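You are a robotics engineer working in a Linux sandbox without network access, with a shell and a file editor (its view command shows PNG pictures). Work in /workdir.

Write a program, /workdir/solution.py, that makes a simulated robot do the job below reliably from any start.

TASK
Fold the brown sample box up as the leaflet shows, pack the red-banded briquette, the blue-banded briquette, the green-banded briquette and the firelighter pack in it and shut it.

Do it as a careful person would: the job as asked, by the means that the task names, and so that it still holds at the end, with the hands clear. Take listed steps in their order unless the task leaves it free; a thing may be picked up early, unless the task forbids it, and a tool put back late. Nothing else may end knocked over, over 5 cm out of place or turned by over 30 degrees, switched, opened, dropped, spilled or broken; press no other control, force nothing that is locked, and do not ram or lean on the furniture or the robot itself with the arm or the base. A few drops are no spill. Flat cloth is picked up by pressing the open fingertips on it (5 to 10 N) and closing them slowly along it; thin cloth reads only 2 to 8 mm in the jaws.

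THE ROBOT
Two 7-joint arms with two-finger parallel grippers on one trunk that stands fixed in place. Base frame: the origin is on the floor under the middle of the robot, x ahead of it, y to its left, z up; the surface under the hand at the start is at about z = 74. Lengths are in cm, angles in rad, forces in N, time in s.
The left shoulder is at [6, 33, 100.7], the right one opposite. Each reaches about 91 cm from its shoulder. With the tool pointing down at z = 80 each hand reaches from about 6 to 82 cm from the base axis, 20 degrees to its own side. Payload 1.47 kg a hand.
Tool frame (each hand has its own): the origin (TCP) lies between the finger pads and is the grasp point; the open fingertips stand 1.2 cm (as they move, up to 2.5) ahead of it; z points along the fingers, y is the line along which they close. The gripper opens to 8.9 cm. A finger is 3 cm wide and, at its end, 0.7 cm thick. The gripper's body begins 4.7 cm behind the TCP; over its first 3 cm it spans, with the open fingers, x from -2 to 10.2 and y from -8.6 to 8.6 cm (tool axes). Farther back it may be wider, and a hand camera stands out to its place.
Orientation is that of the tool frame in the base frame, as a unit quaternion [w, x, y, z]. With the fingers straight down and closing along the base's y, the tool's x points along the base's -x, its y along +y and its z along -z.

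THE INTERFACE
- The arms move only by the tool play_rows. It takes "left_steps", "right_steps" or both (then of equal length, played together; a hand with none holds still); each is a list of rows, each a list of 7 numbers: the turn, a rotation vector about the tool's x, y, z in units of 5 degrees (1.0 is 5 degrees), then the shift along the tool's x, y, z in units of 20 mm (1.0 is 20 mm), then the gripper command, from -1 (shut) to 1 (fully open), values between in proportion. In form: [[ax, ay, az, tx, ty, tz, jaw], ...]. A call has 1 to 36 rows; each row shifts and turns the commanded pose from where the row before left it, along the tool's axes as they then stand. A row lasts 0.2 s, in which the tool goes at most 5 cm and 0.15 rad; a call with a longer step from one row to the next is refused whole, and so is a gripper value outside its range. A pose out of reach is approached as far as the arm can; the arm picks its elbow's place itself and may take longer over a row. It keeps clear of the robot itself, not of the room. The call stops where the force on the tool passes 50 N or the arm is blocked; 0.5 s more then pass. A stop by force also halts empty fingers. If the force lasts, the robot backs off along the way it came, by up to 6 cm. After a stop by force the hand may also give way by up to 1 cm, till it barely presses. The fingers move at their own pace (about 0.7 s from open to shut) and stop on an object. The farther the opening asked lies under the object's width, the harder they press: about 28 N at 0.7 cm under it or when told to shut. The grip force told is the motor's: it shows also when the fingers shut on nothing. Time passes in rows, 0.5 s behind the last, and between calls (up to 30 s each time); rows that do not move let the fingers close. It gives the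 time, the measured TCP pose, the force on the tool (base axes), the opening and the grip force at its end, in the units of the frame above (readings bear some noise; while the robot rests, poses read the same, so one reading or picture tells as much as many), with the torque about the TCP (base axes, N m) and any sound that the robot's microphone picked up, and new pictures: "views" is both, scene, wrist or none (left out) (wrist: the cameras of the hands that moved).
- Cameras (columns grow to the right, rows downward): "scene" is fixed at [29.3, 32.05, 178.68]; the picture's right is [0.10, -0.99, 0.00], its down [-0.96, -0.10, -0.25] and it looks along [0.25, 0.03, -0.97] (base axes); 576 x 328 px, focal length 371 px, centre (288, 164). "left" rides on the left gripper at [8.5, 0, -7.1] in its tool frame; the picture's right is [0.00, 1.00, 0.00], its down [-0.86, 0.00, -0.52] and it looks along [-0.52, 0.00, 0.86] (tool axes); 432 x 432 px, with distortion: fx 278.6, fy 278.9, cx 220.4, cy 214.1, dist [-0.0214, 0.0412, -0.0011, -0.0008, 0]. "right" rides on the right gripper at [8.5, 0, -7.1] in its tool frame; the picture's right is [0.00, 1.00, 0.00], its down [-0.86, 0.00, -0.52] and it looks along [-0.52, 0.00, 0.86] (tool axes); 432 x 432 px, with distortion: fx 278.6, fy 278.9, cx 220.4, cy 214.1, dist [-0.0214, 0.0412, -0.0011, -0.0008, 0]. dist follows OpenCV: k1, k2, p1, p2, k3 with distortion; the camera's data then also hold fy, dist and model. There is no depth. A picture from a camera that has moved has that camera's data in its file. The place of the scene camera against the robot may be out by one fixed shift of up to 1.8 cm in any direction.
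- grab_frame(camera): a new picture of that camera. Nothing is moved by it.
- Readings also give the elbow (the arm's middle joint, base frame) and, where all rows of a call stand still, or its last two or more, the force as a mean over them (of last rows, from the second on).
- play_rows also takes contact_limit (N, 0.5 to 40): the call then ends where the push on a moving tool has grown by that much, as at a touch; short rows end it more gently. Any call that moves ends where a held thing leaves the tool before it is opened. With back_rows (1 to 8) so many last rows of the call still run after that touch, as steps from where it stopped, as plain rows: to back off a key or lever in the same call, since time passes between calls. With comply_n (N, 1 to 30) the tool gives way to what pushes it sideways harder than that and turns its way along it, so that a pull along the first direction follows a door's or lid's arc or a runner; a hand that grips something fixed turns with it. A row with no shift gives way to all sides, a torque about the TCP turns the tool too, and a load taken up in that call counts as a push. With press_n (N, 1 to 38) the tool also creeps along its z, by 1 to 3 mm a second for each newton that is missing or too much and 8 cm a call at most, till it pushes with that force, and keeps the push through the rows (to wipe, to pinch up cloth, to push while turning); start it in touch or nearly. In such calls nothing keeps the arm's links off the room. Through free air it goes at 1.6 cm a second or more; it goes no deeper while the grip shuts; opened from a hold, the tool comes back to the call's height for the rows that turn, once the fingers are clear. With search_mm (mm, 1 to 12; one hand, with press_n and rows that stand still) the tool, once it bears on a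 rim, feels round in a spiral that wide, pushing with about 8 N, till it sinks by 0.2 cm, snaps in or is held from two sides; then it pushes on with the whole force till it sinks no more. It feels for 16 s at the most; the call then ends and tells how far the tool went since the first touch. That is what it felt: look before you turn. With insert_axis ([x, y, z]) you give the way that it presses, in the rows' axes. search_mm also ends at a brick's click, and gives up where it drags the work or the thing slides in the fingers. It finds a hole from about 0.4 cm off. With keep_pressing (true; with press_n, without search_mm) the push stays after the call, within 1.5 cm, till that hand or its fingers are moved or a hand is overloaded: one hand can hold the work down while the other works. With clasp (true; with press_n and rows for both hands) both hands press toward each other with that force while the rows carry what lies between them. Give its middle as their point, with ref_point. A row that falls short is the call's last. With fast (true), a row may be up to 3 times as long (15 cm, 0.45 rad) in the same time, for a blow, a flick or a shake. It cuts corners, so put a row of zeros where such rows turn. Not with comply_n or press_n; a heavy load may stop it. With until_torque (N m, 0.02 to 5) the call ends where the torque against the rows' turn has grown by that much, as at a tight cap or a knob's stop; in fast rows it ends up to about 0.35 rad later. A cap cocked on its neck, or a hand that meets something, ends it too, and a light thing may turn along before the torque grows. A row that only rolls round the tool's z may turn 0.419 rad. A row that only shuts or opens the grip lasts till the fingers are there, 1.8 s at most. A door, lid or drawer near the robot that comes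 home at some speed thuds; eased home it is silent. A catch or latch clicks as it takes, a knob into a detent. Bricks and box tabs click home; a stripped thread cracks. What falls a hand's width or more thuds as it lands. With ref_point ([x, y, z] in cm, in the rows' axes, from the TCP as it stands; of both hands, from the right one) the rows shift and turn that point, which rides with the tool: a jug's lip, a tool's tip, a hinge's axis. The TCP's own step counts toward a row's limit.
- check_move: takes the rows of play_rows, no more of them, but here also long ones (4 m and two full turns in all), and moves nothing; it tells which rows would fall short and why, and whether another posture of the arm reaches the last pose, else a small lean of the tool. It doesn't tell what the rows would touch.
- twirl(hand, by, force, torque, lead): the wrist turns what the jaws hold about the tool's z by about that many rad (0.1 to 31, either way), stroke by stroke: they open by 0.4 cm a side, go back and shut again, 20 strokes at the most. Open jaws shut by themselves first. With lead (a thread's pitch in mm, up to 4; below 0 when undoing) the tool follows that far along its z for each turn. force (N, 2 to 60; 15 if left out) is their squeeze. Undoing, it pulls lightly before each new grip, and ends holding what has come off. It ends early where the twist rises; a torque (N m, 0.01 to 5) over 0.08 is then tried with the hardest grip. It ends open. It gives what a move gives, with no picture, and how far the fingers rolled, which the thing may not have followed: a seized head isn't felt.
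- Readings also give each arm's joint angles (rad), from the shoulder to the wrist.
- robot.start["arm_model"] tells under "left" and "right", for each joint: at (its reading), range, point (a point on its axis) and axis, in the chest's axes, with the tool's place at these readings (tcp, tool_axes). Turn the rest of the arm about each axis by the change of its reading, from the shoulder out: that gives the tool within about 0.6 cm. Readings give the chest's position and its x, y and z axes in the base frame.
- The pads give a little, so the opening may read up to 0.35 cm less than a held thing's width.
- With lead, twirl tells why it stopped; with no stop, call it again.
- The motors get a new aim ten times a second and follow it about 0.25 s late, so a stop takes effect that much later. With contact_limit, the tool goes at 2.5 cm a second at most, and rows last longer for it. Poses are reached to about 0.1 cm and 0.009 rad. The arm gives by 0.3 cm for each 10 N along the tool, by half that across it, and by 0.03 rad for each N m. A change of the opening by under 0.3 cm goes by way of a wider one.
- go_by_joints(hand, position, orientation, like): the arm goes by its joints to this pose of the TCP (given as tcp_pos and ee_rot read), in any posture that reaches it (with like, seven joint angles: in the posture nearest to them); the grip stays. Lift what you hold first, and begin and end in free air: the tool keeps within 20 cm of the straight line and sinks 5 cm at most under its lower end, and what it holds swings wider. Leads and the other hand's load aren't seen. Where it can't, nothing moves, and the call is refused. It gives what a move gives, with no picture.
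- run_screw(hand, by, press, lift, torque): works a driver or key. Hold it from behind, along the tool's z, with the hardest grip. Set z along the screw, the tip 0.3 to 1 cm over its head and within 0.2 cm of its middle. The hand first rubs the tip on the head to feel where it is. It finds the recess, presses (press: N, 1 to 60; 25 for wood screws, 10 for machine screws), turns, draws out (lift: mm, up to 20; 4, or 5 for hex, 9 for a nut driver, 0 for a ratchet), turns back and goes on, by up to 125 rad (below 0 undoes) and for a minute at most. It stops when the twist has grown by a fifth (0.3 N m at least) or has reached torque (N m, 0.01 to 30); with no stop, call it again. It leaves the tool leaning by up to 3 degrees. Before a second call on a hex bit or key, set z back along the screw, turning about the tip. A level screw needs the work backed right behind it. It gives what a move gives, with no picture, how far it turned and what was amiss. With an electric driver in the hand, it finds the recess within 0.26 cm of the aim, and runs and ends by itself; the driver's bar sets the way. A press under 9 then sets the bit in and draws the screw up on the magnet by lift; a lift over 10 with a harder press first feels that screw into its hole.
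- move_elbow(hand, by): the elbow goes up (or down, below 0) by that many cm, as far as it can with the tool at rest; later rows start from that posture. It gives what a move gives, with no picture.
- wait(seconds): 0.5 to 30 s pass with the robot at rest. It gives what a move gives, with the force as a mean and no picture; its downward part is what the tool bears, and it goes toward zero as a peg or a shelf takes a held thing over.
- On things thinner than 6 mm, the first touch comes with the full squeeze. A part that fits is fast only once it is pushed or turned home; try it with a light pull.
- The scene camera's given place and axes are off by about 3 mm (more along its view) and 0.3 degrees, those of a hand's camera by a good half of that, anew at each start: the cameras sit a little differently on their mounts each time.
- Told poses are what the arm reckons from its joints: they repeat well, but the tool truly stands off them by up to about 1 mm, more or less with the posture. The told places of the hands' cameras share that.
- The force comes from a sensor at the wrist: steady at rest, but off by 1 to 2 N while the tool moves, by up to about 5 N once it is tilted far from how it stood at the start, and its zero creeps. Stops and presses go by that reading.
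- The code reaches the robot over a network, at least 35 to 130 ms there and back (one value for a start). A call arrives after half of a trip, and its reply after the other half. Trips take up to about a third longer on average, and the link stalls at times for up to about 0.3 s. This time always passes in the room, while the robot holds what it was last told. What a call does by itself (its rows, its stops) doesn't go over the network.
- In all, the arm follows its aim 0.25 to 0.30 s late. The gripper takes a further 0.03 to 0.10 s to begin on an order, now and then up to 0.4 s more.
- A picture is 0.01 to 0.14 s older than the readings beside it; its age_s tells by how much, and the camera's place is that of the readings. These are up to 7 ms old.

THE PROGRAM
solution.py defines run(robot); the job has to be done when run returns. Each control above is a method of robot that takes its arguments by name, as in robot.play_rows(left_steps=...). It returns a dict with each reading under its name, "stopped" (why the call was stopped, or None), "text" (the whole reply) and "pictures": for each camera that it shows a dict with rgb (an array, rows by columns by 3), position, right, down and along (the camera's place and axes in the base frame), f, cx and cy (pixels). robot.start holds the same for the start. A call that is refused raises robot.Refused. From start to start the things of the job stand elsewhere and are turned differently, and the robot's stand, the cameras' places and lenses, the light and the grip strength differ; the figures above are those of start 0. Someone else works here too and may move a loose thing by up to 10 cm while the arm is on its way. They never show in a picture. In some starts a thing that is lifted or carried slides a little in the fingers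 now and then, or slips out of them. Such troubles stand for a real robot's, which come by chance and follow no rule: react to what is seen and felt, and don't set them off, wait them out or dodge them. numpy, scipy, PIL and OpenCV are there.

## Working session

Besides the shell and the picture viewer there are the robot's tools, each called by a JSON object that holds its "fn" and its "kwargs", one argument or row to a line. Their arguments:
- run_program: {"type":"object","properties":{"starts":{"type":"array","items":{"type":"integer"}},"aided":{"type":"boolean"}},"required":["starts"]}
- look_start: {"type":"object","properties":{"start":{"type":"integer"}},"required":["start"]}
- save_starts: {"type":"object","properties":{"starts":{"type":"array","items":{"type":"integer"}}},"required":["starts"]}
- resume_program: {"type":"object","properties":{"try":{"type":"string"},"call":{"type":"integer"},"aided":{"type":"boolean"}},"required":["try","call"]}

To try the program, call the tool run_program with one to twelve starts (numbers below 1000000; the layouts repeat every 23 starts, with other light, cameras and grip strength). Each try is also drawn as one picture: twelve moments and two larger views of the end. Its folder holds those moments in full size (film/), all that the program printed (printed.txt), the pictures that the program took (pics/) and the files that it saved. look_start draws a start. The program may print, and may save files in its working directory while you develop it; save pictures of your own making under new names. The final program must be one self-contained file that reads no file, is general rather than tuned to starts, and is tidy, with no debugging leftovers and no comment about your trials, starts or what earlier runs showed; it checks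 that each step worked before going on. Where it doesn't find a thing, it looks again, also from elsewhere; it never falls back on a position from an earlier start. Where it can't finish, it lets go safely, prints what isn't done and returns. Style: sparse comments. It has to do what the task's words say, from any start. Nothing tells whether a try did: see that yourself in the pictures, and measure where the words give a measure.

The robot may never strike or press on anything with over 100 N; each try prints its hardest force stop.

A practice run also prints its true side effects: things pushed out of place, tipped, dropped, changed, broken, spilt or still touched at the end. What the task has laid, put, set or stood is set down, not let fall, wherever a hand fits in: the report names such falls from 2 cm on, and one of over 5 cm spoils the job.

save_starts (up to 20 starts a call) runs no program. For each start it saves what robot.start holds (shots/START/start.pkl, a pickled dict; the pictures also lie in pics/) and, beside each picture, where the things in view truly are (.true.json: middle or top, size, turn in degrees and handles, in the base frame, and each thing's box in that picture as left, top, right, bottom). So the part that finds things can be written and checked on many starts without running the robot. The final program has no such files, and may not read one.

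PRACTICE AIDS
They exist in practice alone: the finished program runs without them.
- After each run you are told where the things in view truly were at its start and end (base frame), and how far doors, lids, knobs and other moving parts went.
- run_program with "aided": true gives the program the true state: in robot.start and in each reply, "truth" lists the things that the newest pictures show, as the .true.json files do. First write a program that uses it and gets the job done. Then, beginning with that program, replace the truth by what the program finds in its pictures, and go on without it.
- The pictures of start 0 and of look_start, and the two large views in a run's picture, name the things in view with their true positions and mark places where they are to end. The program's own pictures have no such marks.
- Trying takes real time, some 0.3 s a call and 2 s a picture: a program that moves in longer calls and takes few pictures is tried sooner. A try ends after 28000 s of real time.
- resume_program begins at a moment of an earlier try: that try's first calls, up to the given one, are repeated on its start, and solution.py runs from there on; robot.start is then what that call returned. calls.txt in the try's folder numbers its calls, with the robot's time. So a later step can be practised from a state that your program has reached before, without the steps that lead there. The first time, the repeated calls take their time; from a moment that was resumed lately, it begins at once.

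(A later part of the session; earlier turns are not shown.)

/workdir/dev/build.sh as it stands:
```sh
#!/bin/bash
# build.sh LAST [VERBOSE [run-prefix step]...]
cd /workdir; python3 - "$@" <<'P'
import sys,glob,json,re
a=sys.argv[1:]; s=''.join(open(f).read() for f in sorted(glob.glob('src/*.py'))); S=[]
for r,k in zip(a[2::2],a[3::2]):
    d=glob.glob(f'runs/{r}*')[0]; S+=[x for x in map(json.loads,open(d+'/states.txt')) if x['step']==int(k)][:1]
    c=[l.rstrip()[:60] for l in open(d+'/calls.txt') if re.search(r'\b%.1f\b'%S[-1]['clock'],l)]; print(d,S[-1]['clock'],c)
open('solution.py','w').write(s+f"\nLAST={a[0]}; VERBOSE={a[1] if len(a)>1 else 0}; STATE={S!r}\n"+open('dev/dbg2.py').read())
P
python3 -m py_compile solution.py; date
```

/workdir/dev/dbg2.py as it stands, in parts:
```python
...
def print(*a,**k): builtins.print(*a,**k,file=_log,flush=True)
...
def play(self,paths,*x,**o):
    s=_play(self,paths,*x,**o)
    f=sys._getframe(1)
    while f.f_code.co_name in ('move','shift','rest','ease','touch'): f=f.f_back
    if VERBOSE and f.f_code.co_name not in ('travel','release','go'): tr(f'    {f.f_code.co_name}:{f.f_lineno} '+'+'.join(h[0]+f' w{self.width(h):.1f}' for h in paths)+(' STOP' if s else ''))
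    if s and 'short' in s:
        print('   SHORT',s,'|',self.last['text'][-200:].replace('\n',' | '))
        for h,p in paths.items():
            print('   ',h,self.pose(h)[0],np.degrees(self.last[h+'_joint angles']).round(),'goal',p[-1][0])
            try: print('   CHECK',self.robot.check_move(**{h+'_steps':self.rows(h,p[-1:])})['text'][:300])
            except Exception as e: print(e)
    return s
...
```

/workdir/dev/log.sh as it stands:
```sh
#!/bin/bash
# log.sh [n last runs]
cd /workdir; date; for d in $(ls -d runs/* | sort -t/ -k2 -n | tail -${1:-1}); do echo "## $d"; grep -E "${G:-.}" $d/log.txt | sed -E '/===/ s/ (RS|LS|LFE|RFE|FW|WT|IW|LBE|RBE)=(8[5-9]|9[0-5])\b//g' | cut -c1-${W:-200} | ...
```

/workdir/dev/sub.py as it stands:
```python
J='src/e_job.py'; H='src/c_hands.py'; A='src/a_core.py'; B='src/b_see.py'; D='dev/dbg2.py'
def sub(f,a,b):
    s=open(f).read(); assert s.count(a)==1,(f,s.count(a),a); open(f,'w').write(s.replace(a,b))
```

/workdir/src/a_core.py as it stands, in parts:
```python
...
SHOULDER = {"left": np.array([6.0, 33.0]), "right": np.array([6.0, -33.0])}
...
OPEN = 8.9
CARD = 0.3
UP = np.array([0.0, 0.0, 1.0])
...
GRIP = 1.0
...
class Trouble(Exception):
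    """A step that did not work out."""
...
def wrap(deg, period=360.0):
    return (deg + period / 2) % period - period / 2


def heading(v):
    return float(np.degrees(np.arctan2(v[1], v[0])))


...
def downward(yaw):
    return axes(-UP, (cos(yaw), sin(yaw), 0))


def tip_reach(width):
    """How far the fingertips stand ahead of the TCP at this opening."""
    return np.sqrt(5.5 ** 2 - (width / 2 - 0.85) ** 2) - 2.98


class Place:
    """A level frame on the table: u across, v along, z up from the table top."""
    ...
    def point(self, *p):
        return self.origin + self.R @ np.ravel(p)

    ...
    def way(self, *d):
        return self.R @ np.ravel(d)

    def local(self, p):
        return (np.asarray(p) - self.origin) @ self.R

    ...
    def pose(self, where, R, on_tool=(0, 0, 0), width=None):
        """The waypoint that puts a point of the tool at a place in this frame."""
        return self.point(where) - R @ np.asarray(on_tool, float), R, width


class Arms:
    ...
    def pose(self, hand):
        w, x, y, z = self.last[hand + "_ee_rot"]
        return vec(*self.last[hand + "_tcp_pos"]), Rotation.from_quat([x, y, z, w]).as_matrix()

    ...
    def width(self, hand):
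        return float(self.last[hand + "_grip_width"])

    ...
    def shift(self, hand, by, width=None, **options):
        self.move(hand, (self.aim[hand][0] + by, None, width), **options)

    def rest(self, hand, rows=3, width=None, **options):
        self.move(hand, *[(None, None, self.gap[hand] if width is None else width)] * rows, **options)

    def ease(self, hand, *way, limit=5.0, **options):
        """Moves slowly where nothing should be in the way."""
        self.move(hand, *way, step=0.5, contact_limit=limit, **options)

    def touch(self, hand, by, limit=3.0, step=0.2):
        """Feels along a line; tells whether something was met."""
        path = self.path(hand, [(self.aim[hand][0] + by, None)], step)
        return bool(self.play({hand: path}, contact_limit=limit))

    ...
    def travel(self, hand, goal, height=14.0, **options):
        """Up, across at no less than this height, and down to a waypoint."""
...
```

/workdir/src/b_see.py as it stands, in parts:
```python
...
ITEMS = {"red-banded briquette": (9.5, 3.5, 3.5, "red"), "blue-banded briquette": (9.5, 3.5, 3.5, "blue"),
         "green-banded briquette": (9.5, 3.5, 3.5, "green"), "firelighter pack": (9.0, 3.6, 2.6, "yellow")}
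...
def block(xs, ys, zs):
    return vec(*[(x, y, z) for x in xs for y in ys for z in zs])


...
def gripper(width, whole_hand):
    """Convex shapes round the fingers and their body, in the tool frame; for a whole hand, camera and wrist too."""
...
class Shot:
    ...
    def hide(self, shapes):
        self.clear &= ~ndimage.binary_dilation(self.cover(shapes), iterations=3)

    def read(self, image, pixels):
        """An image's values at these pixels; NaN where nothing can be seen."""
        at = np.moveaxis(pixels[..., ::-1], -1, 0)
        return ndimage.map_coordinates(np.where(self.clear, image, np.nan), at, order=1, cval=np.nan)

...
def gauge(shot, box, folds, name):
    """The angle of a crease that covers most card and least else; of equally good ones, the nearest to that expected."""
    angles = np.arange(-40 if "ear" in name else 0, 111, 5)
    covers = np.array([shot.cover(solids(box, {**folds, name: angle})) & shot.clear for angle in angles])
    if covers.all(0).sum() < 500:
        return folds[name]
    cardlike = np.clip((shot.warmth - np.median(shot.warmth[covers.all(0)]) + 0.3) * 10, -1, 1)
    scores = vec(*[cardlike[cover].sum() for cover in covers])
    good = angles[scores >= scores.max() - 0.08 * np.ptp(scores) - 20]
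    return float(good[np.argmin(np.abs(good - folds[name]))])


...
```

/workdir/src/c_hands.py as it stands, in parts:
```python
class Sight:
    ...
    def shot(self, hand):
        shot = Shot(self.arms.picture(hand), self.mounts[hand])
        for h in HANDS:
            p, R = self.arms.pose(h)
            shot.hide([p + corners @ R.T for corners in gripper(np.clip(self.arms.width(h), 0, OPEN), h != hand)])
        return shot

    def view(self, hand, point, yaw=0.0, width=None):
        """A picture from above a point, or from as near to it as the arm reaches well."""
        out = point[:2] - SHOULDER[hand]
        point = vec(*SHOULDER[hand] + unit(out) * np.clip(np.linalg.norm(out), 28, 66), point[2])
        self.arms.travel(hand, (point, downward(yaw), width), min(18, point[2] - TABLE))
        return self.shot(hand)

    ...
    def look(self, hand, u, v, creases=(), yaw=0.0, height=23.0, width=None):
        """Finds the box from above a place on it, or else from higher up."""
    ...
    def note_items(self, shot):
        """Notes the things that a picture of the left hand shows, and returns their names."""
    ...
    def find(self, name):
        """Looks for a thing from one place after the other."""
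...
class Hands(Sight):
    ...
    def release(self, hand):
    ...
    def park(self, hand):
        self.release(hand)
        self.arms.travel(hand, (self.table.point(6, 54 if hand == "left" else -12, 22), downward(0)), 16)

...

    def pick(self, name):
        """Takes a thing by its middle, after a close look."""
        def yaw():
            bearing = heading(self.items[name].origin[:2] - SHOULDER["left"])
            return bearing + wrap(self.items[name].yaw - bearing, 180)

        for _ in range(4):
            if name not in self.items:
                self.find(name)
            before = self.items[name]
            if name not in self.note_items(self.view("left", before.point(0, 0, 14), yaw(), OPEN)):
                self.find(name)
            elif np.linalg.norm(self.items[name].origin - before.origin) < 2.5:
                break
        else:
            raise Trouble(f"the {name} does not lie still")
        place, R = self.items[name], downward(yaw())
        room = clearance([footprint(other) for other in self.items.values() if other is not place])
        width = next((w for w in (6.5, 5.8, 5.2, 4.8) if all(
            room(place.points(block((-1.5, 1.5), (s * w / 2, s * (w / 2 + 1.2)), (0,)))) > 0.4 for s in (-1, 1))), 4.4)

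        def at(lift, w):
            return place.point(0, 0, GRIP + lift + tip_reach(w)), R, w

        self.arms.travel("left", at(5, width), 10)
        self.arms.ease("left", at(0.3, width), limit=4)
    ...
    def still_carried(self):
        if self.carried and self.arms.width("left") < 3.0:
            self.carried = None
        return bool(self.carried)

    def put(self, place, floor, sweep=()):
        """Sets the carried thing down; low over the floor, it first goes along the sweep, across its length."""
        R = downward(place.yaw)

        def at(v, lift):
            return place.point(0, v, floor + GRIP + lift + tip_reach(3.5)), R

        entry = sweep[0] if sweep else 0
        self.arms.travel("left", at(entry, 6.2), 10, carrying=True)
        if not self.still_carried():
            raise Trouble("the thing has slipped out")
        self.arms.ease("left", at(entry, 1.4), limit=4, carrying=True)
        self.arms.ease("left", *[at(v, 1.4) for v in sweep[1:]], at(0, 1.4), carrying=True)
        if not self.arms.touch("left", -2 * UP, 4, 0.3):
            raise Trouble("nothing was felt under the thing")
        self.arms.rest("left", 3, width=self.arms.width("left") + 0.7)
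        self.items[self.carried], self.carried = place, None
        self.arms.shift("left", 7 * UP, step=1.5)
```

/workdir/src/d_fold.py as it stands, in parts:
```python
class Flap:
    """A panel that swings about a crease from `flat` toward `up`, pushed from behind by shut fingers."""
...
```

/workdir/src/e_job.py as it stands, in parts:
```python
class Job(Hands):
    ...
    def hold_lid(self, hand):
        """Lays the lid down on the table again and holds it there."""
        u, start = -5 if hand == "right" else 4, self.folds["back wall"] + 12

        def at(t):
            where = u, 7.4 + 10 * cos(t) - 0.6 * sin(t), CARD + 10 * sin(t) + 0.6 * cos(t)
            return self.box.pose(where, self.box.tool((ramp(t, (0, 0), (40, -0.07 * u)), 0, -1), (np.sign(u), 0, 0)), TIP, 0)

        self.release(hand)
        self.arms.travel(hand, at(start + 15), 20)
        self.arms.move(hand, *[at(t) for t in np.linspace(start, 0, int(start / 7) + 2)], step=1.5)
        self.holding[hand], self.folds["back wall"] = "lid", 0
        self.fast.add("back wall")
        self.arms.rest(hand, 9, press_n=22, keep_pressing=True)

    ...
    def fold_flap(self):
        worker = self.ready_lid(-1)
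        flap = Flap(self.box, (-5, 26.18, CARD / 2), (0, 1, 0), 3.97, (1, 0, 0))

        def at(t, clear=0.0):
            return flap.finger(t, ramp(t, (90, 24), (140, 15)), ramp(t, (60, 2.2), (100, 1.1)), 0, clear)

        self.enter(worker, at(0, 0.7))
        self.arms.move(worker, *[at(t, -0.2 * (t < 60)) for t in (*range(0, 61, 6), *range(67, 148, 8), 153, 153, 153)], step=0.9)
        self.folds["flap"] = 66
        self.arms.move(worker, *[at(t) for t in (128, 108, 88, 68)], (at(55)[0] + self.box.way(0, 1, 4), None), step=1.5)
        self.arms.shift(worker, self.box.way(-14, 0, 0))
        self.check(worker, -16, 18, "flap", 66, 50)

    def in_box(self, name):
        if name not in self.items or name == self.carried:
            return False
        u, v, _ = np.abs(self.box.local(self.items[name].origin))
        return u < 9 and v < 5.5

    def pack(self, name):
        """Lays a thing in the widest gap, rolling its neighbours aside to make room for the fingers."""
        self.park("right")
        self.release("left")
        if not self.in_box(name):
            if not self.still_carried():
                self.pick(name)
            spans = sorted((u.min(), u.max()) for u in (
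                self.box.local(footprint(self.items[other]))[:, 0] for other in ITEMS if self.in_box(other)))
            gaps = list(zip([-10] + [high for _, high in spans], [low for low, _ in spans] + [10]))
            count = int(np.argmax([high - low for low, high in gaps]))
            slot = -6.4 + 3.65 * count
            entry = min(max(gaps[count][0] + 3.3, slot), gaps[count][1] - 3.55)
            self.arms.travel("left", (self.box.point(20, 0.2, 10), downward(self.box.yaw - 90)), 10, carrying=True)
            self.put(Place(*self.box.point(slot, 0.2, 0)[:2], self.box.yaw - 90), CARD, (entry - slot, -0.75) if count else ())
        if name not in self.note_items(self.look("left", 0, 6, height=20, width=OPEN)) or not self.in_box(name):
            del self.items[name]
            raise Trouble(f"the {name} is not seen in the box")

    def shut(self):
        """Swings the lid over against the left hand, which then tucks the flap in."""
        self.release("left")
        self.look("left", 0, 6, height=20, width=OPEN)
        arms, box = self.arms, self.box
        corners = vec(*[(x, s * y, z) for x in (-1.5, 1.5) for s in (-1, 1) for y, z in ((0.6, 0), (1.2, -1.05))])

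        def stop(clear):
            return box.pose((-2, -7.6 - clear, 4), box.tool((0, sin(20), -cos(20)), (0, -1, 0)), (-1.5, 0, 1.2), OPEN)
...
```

View /workdir/tmp/m.png

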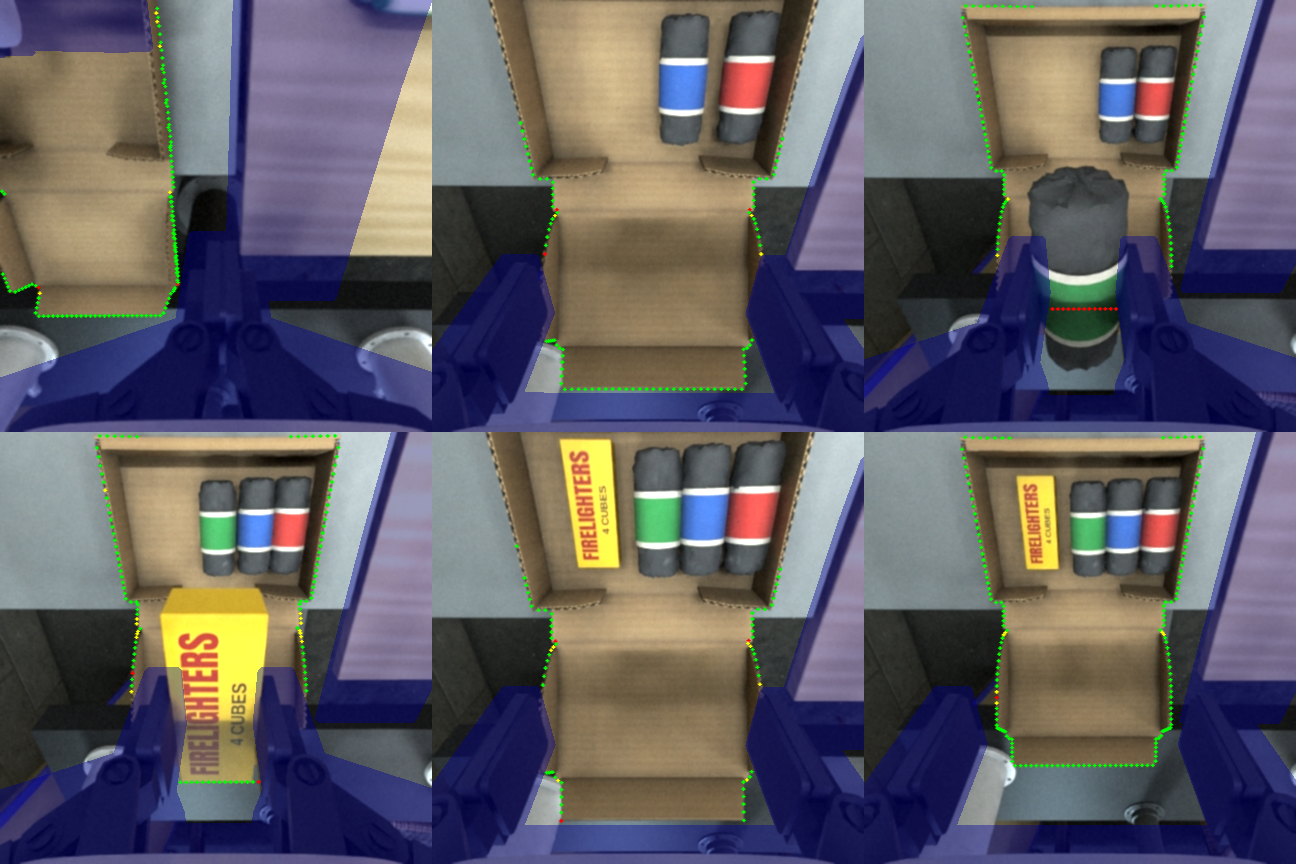

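```bash
cd /workdir && python3 - <<'E'
exec(open('dev/sub.py').read())
sub(H,'''            shot.hide([p + corners @ R.T for corners in gripper(np.clip(self.arms.width(h), 0, OPEN), h != hand)])
''','''            load = [block((-5.5, 5.5), (-2.1, 2.1), (-0.8, 3.8))] if h == "left" and self.carried else []
            shot.hide([p + corners @ R.T for corners in gripper(np.clip(self.arms.width(h), 0, OPEN), h != hand) + load])
''')
sub(H,'''    def pick(self, name):
        """Takes a thing by its middle, after a close look."""
        def yaw():
            bearing = heading(self.items[name].origin[:2] - SHOULDER["left"])
            return bearing + wrap(self.items[name].yaw - bearing, 180)

        for _ in range(4):
            if name not in self.items:
                self.find(name)
            before = self.items[name]
            if name not in self.note_items(self.view("left", before.point(0, 0, 14), yaw(), OPEN)):
                self.find(name)
            elif np.linalg.norm(self.items[name].origin - before.origin) < 2.5:
                break
        else:
            raise Trouble(f"the {name} does not lie still")
        place, R = self.items[name], downward(yaw())
''','''    def grasp_yaw(self, name):
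        bearing = heading(self.items[name].origin[:2] - SHOULDER["left"])
        return bearing + wrap(self.items[name].yaw - bearing, 180)

    def locate(self, name):
        """Takes a close look at a thing, from where the hand would go down to it."""
        for _ in range(4):
            if name not in self.items:
                self.find(name)
            before = self.items[name]
            if name not in self.note_items(self.view("left", before.point(0, 0, 14), self.grasp_yaw(name), OPEN)):
                self.find(name)
            elif np.linalg.norm(self.items[name].origin - before.origin) < 2.5:
                return
        raise Trouble(f"the {name} does not lie still")

    def pick(self, name):
        """Takes a thing by its middle."""
        place, R = self.items[name], downward(self.grasp_yaw(name))
''')
sub(H,'''    def put(self, place, floor, sweep=()):
        """Sets the carried thing down; low over the floor, it first goes along the sweep, across its length."""
        R = downward(place.yaw)

        def at(v, lift):
            return place.point(0, v, floor + GRIP + lift + tip_reach(3.5)), R

        entry = sweep[0] if sweep else 0
        self.arms.travel("left", at(entry, 6.2), 10, carrying=True)
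        if not self.still_carried():
            raise Trouble("the thing has slipped out")
        self.arms.ease("left", at(entry, 1.4), limit=4, carrying=True)
        self.arms.ease("left", *[at(v, 1.4) for v in sweep[1:]], at(0, 1.4), carrying=True)
        if not self.arms.touch("left", -2 * UP, 4, 0.3):
            raise Trouble("nothing was felt under the thing")
        self.arms.rest("left", 3, width=self.arms.width("left") + 0.7)
        self.items[self.carried], self.carried = place, None
''','''    def put(self, place, floor, sweep=0.0):
        """Sets the carried thing down; just over the floor it may first sweep sideways, to roll a neighbour away."""
        def at(lift):
            return place.point(0, 0, floor + GRIP + lift + tip_reach(3.5)), downward(place.yaw)

        self.arms.travel("left", at(6), 9.5, carrying=True)
        if not self.still_carried():
            raise Trouble("the thing has slipped out")
        self.arms.ease("left", at(1.2), limit=4, carrying=True)
        if sweep:
            self.arms.touch("left", place.way(0, sweep + 0.75 * np.sign(sweep), 0), 6, 0.4)
            self.arms.shift("left", place.way(0, -0.75 * np.sign(sweep), 0), step=0.4)
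        if not self.arms.touch("left", -2 * UP, 4, 0.3):
            raise Trouble("nothing was felt under the thing")
        self.arms.rest("left", 3, width=self.arms.width("left") + 0.7)
        self.items[self.carried], self.carried = Place(*self.arms.pose("left")[0][:2], place.yaw), None
''')
sub(J,'''            if not self.still_carried():
                self.pick(name)
            self.put(min''','''            if not self.still_carried():
                self.locate(name)
                self.pick(name)
            self.put(min''')
s=open(J).read(); a=s.index('    def pack(self, name):'); b=s.index('    def shut(self):')
s=s[:a]+'''    def look_inside(self):
        return self.note_items(self.look("left", 0, -2, height=24, width=OPEN))

    def pack(self, name):
        """Lays a thing in the widest gap, rolling its neighbour aside to make room for the fingers."""
        self.park("right")
        self.release("left")
        if not self.still_carried():
            self.locate(name)
            if self.in_box(name):
                return
            self.pick(name)
        middles = sorted(self.box.local(self.items[other].origin)[0] for other in ITEMS if self.in_box(other))
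        gaps = list(zip([-11.5] + middles, middles + [11.5]))
        count = int(np.argmax([high - low for low, high in gaps]))
        entry = min(gaps[count][0] + 5.1, gaps[count][1] - 5.1)
        sweep = min(-6.4 + 3.9 * count - entry, -0.01) if count else 0
        self.arms.travel("left", (self.box.point(20, 0.2, 9.5), downward(self.box.yaw - 90)), 9.5, carrying=True)
        self.put(Place(*self.box.point(entry, 0.2, 0)[:2], self.box.yaw - 90), CARD, sweep)
        if name not in self.look_inside() or not self.in_box(name):
            raise Trouble(f"the {name} is not seen in the box")

'''+s[b:]
open(J,'w').write(s)
sub(J,'''        self.look("left", 0, 6, height=20, width=OPEN)
        arms, box''','''        self.look_inside()
        arms, box''')
sub(J,'u, start = -5 if hand == "right" else 4,','u, start = -5 if hand == "right" else 5.5,')
sub(J,'Flap(self.box, (-5, 26.18, CARD / 2)','Flap(self.box, (-6.2, 26.18, CARD / 2)')
sub(B,'''    cardlike = np.clip((shot.warmth - np.median(shot.warmth[covers.all(0)]) + 0.3) * 10, -1, 1)
''','''    warmth, light = (image - np.median(image[covers.all(0)]) for image in (shot.warmth, shot.light))
    cardlike = np.clip(np.minimum((warmth + 0.3) * 10, (light + 1.0) * 5), -1, 1)
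''')
sub(D,"+(' STOP' if s else ''))","+(' STOP' if s else '')+(' short!' if re.search('short|meet',self.last['text']) else ''))")
E
grep -n "tuck\|flap" dev/f3.py | head -30; dev/build.sh 22 1 046_start0 15
```

```text
25:        a.move('left',push(v),step=.4); tr(a,f'flap {v}',box)
runs/046_start0 623.8 ['344 623.8 s wait']
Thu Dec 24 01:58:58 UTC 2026
```

{"fn": "resume_program", "kwargs": {
  "try": "046_start0",
  "call": 344,
  "aided": true
}}

```text
start 0: the program ran to its end; ended at 934 s after 177 calls; force stops 0; side effects: none; picture: runs/049_start0/film.png
truly, at the start (base frame, cm): brown sample box middle [54.4, 17.7, 74.1], turned -95.0 degrees; red-banded briquette middle [46.5, 36.4, 75.7], turned -24.0 degrees; brown sample box inside top [54.5, 17.6, 74.3], turned -95.0 degrees; blue-banded briquette middle [53.5, 46.6, 75.7], turned -35.0 degrees; green-banded briquette middle [66.3, 36.1, 75.7], turned -9.0 degrees; firelighter pack middle [70.2, 46.2, 75.3], turned -40.0 degrees; brown sample box right front ear middle [43.3, 6.0, 74.1], turned to -0.0 degrees (shut 90.0, open 0.0); brown sample box right side middle [53.2, 5.1, 74.1], turned to 0.0 degrees (shut 90.0, open 0.0); brown sample box front wall middle [44.5, 18.5, 74.1], turned to -0.0 degrees (shut 90.0, open 0.0); brown sample box wall top middle [41.7, 18.8, 74.1], turned to -0.0 degrees (shut 90.0, open 0.0); brown sample box inner wall middle [39.0, 19.0, 74.1], turned to -0.0 degrees (shut 90.0, open 0.0); brown sample box right back ear middle [63.0, 4.2, 74.1], turned to 0.0 degrees (shut 90.0, open 0.0); brown sample box back wall middle [64.2, 16.8, 74.1], turned to -0.0 degrees (shut 90.0, open 0.0); brown sample box left front ear middle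 [45.5, 31.1, 74.1], turned to -0.0 degrees (shut 90.0, open 0.0); brown sample box right lid wing middle [72.8, 4.4, 74.1], turned to 0.0 degrees (shut 90.0, open 0.0); brown sample box left side middle [55.5, 30.2, 74.1], turned to 0.0 degrees (shut 90.0, open 0.0)
truly, at the end (base frame, cm): brown sample box middle [49.4, 13.6, 74.1], turned 91.0 degrees; red-banded briquette middle [49.6, 5.7, 76.0], turned 1.0 degrees; brown sample box inside top [49.3, 13.6, 74.3], turned 91.0 degrees; blue-banded briquette middle [49.4, 9.9, 76.1], turned 1.0 degrees; green-banded briquette middle [49.4, 13.7, 76.1], turned 2.0 degrees; firelighter pack middle [49.5, 19.1, 75.6], turned 1.0 degrees; brown sample box left lid wing middle [49.2, 3.9, 77.3], turned to 87.9 degrees (shut 90.0, open 0.0); brown sample box left side middle [49.6, 3.5, 76.6], turned to 89.7 degrees (shut 90.0, open 0.0); folded green t-shirt middle [65.7, -21.9, 77.1], turned -89.0 degrees; brown sample box left back ear middle [42.5, 6.1, 76.6], turned to 90.4 degrees (shut 90.0, open 0.0); folded green t-shirt middle [66.0, -21.5, 75.0], turned -91.0 degrees; brown sample box right lid wing middle [48.9, 23.3, 77.3], turned to 90.7 degrees (shut 90.0, open 0.0); brown sample box right side middle [49.3, 23.8, 76.6], turned to 89.6 degrees (shut 90.0, open 0.0); brown sample box lid middle [48.7, 13.6, 79.2], turned to 91.5 degrees (shut 90.0, open 0.0); brown sample box back wall middle [41.9, 13.5, 76.6], turned to 87.4 degrees (shut 90.0, open 0.0); brown sample box right back ear middle [42.3, 20.9, 76.6], turned to 90.5 degrees (shut 90.0, open 0.0)
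truly, parts that move: brown sample box right front ear turns from 90 (shut) to 0 (open) degrees: -0 at the start, -0 to -0 on the way, -0 at the end; brown sample box right side turns from 90 (shut) to 0 (open) degrees: 0 at the start, 0 to 89.6 on the way, 89.6 at the end; brown sample box front wall turns from 90 (shut) to 0 (open) degrees: -0 at the start, -0 to 90.4 on the way, 89.4 at the end; brown sample box wall top turns from 90 (shut) to 0 (open) degrees: -0 at the start, -0 to 83.6 on the way, 83.3 at the end; brown sample box inner wall turns from 90 (shut) to 0 (open) degrees: -0 at the start, -0 to 98 on the way, 95.8 at the end; brown sample box right back ear turns from 90 (shut) to 0 (open) degrees: 0 at the start, 0 to 92.3 on the way, 90.5 at the end; brown sample box back wall turns from 90 (shut) to 0 (open) degrees: -0 at the start, -0 to 90.6 on the way, 87.4 at the end; brown sample box left front ear turns from 90 (shut) to 0 (open) degrees: -0 at the start, -0 to -0 on the way, -0 at the end
```

```bash
cd /workdir && G='fit|===|Trouble|>>|SHORT|short!|MOVED|items|fold_flap|shut|STOP' T=90 W=160 dev/log.sh 1
```

```text
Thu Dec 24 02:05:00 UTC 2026
## runs/049_start0
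624s === 15 the left wing box(60.4,14.5,89 tilt2) IW=96 RW=91 rF[-4  3 21]
642s   fit#1 OK [21.4 18.4] 89.1 err [0.14 0.39 0.12] 56 0.73 RW=83/91 
663s   fit#2 OK [21.9 18.7] 90.5 err [0.19 0.33 0.46] 54 0.86 RW=83/91 LW=83/91 
663s === 16 the flap box(60.8,14.8,90 tilt5) WT=83 IW=96 BW=5 LW=91 RW=91 lF[ 2  4 22]
666s   fit#3 OK [21.8 18.7] 90.5 err [0.18 0.36 0.46] 69 0.78 RW=83/91 
678s     fold_flap:1193 r w0.0 box(61.1,15.1,91 tilt5) FLAP=141 lF[ 1  1 22] rF[-1  2  4]
681s     fold_flap:1195 r w0.0 box(61.1,15.1,91 tilt5) FLAP=72 lF[ 1  1 22]
682s     fold_flap:1196 r w0.0 box(61.1,15.1,91 tilt5) lF[ 1  2 22]
688s   fit#4 OK [22.1 19. ] 91.6 err [0.16 0.36 0.56] 63 0.9 RW=83/91 FLAP=75/72 
688s === 17 raising the lid box(61.1,15.1,91 tilt5) WT=83 IW=96 BW=5 FLAP=72 LW=91 RW=91 lF[ 1  1 22]
696s   fit#5 OK [22.5 19. ] 91.6 err [ 0.12 -0.03  0.62] 87 0.62 RW=85/91 FLAP=75/72 
708s     bear_down:736 l w1.6 STOP box(61.1,15.1,91)
718s   fit#6 OK [10.9 17.3] 90.8 err [0.02 0.21 0.84] 118 0.96 BW=8/7 RW=93/91 FLAP=75/72 
741s   fit#7 OK [10.8 17.3] 90.7 err [0.09 0.35 0.73] 78 0.95 BW=32/33 RW=93/91 FLAP=73/72 
741s === 18 packing the red-banded briquette box(49.8,13.5,90) WT=84 IW=97 BW=33 FLAP=72 LW=91 RW=91 lF[ 2 -1 14]
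753s   items red[-0.1  0.1  0. ] blu[-0.2  0.1 -3. ]
773s     put:839 l w3.5 STOP box(49.4,13.5,90)
781s   fit#8 OK [10.7 17.3] 90.4 err [0.06 0.05 0.43] 182 0.91 BW=32/32 RW=91/91 FLAP=73/72 
781s   items red[0.1 0.1 1. ]@[-6.4  0.1]
781s === 19 packing the blue-banded briquette box(49.4,13.5,90) WT=83 IW=96 BW=32 FLAP=72 LW=91 RW=91
786s   items blu[-0.2  0.1  1. ]
804s    MOVED red-banded briquette [49.4, 7.2, 76.0] [49.5, 5.6, 76.1]
804s     put:837 l w3.5 STOP box(49.4,13.5,90)
806s     put:839 l w3.5 STOP box(49.4,13.5,90)
814s   fit#9 OK [10.7 17.3] 90.4 err [0.06 0.05 0.42] 185 0.92 BW=32/32 RW=91/91 FLAP=73/72 
814s   items red[ 0.1 -0.  11. ]@[-8.2 -0. ] blu[ 0.1 -0.2  0. ]@[-1.9  0.3]
814s === 20 packing the green-banded briquette box(49.4,13.5,90) WT=83 IW=96 BW=32 FLAP=72 LW=91 RW=91
819s   items gre[-0.1  0.1 -1. ] fir[-0.4  0.2  0.4]
835s    MOVED blue-banded briquette [49.2, 11.5, 76.0] [49.3, 10.1, 76.0]
835s     put:837 l w3.5 STOP box(49.4,13.5,90)
838s     put:839 l w3.5 STOP box(49.4,13.5,90)
845s   fit#10 OK [10.8 17.3] 90.5 err [0.05 0.03 0.51] 187 0.94 BW=32/32 RW=91/91 FLAP=73/72 
845s   items red[-0.1 -0.2 -9. ]@[-8.4  0.1] blu[ 0.2 -0.   0. ]@[-3.5  0.3] gre[ 0.1 -0.   0. ]@[1.7 0.2]
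845s === 21 packing the firelighter pack box(49.4,13.5,90) WT=83 IW=96 BW=32 FLAP=72 LW=91 RW=91
851s   items fir[-0.4  0.2  0.2]
867s    MOVED green-banded briquette [49.3, 15.2, 76.0] [49.3, 13.9, 76.1]
870s     put:839 l w3.6 STOP box(49.4,13.5,90)
877s   fit#11 OK [10.7 17.3] 90.5 err [0.06 0.06 0.52] 185 0.93 BW=32/32 RW=90/91 FLAP=73/72 
877s   items red[0.1 0.  9. ]@[-8.2  0. ] blu[ 0.1 -0.1  9. ]@[-3.7  0.2] gre[ 0.1 -0.2 -1. ]@[0.2 0.2] fir[-0.4  0.3 -1. ]@[5.7 0.2]
877s === 22 shutting the lid box(49.4,13.5,90) WT=83 IW=96 BW=32 FLAP=72 LW=91 RW=91
880s   fit#12 OK [10.7 17.3] 90.5 err [0.05 0.06 0.49] 187 0.94 BW=32/32 RW=91/91 FLAP=73/72 
880s   items red[0.1 0.  9. ]@[-8.2  0. ] blu[ 0.1 -0.1  9. ]@[-3.7  0.2] gre[ 0.2 -0.2 -1. ]@[0.2 0.2] fir[-0.4  0.3 -1. ]@[5.7 0.2]
885s     shut:1250 l w8.9 box(49.3,13.5,91)
893s     shut:1252 r w0.0 box(49.3,13.6,90)
896s     shut:1253 r w0.0 box(49.3,13.6,90) BW=80 LID=4
903s     shut:1255 r w0.0 box(49.3,13.6,91) BW=91 LID=66
905s     shut:1256 l w8.9 box(49.3,13.6,91)
908s     shut:1257 l w8.9 box(49.4,13.6,91) FLAP=103 lF[ 0 -2  0] rF[-1  2  3]
910s     shut:1259 r w0.0+l w8.9 box(49.4,13.6,91) LID=72 LW=87 rF[-1  3  4]
911s     shut:1259 r w0.0+l w8.9 box(49.4,13.6,91) LID=79 FLAP=97 rF[0 2 2]
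912s     shut:1259 r w0.0+l w8.9 box(49.4,13.6,91) LID=86 FLAP=94 rF[-1  1  3]
914s     shut:1261 l w8.9 box(49.4,13.6,91) rF[0 1 3]
916s     shut:1262 r w0.0 box(49.4,13.6,91) LID=92 FLAP=88 rF[-3  4 12]
918s     shut:1263 r w0.0 box(49.4,13.6,91) LBE=90
929s   fit#13 OK [10.6 17.4] 91.1 err [0.07 0.2  0.13] 198 0.97 BW=88/87 RW=90/91 FLAP=90/88 LID=91/92 
929s === DONE box(49.4,13.6,91) WT=83 IW=96 BW=87 LID=92 FLAP=88 LW=88 RW=91
```

```bash
cd /workdir; cp -r src tmp/src_049; python3 -c "
import cv2
im=cv2.imread('runs/049_start0/film.png'); print(im.shape); cv2.imwrite('tmp/m.png',im[int(im.shape[0]*.55):])"; ls runs/049_start0 runs/049_start0/film | head -50 | tr '\n' ' '
```

```text
(1000, 1280, 3)
runs/049_start0: calls.txt film film.png fit1.pkl fit10.pkl fit11.pkl fit12.pkl fit13.pkl fit2.pkl fit3.pkl fit4.pkl fit5.pkl fit6.pkl fit7.pkl fit8.pkl fit9.pkl log.txt pics printed.txt solution.py states.txt  runs/049_start0/film: 00_579s.png 01_609s.png 02_642s.png 03_678s.png 04_715s.png 05_753s.png 06_753s.png 07_794s.png 08_836s.png 09_882s.png 10_929s.png 11_934s.png 
```

View /workdir/tmp/m.png

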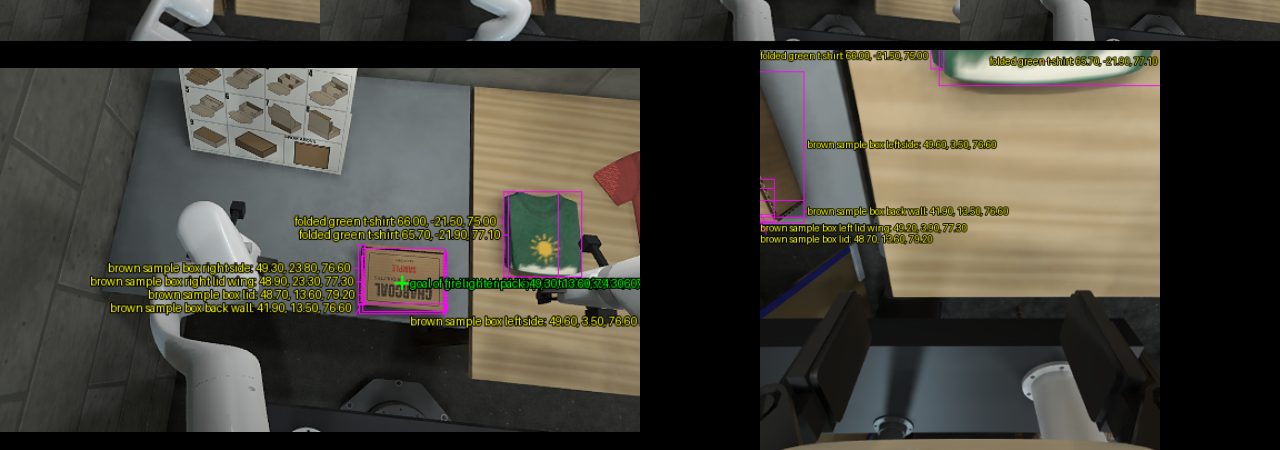

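```bash
cd /workdir && dev/build.sh 22 1
```

```text
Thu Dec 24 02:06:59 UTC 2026
```

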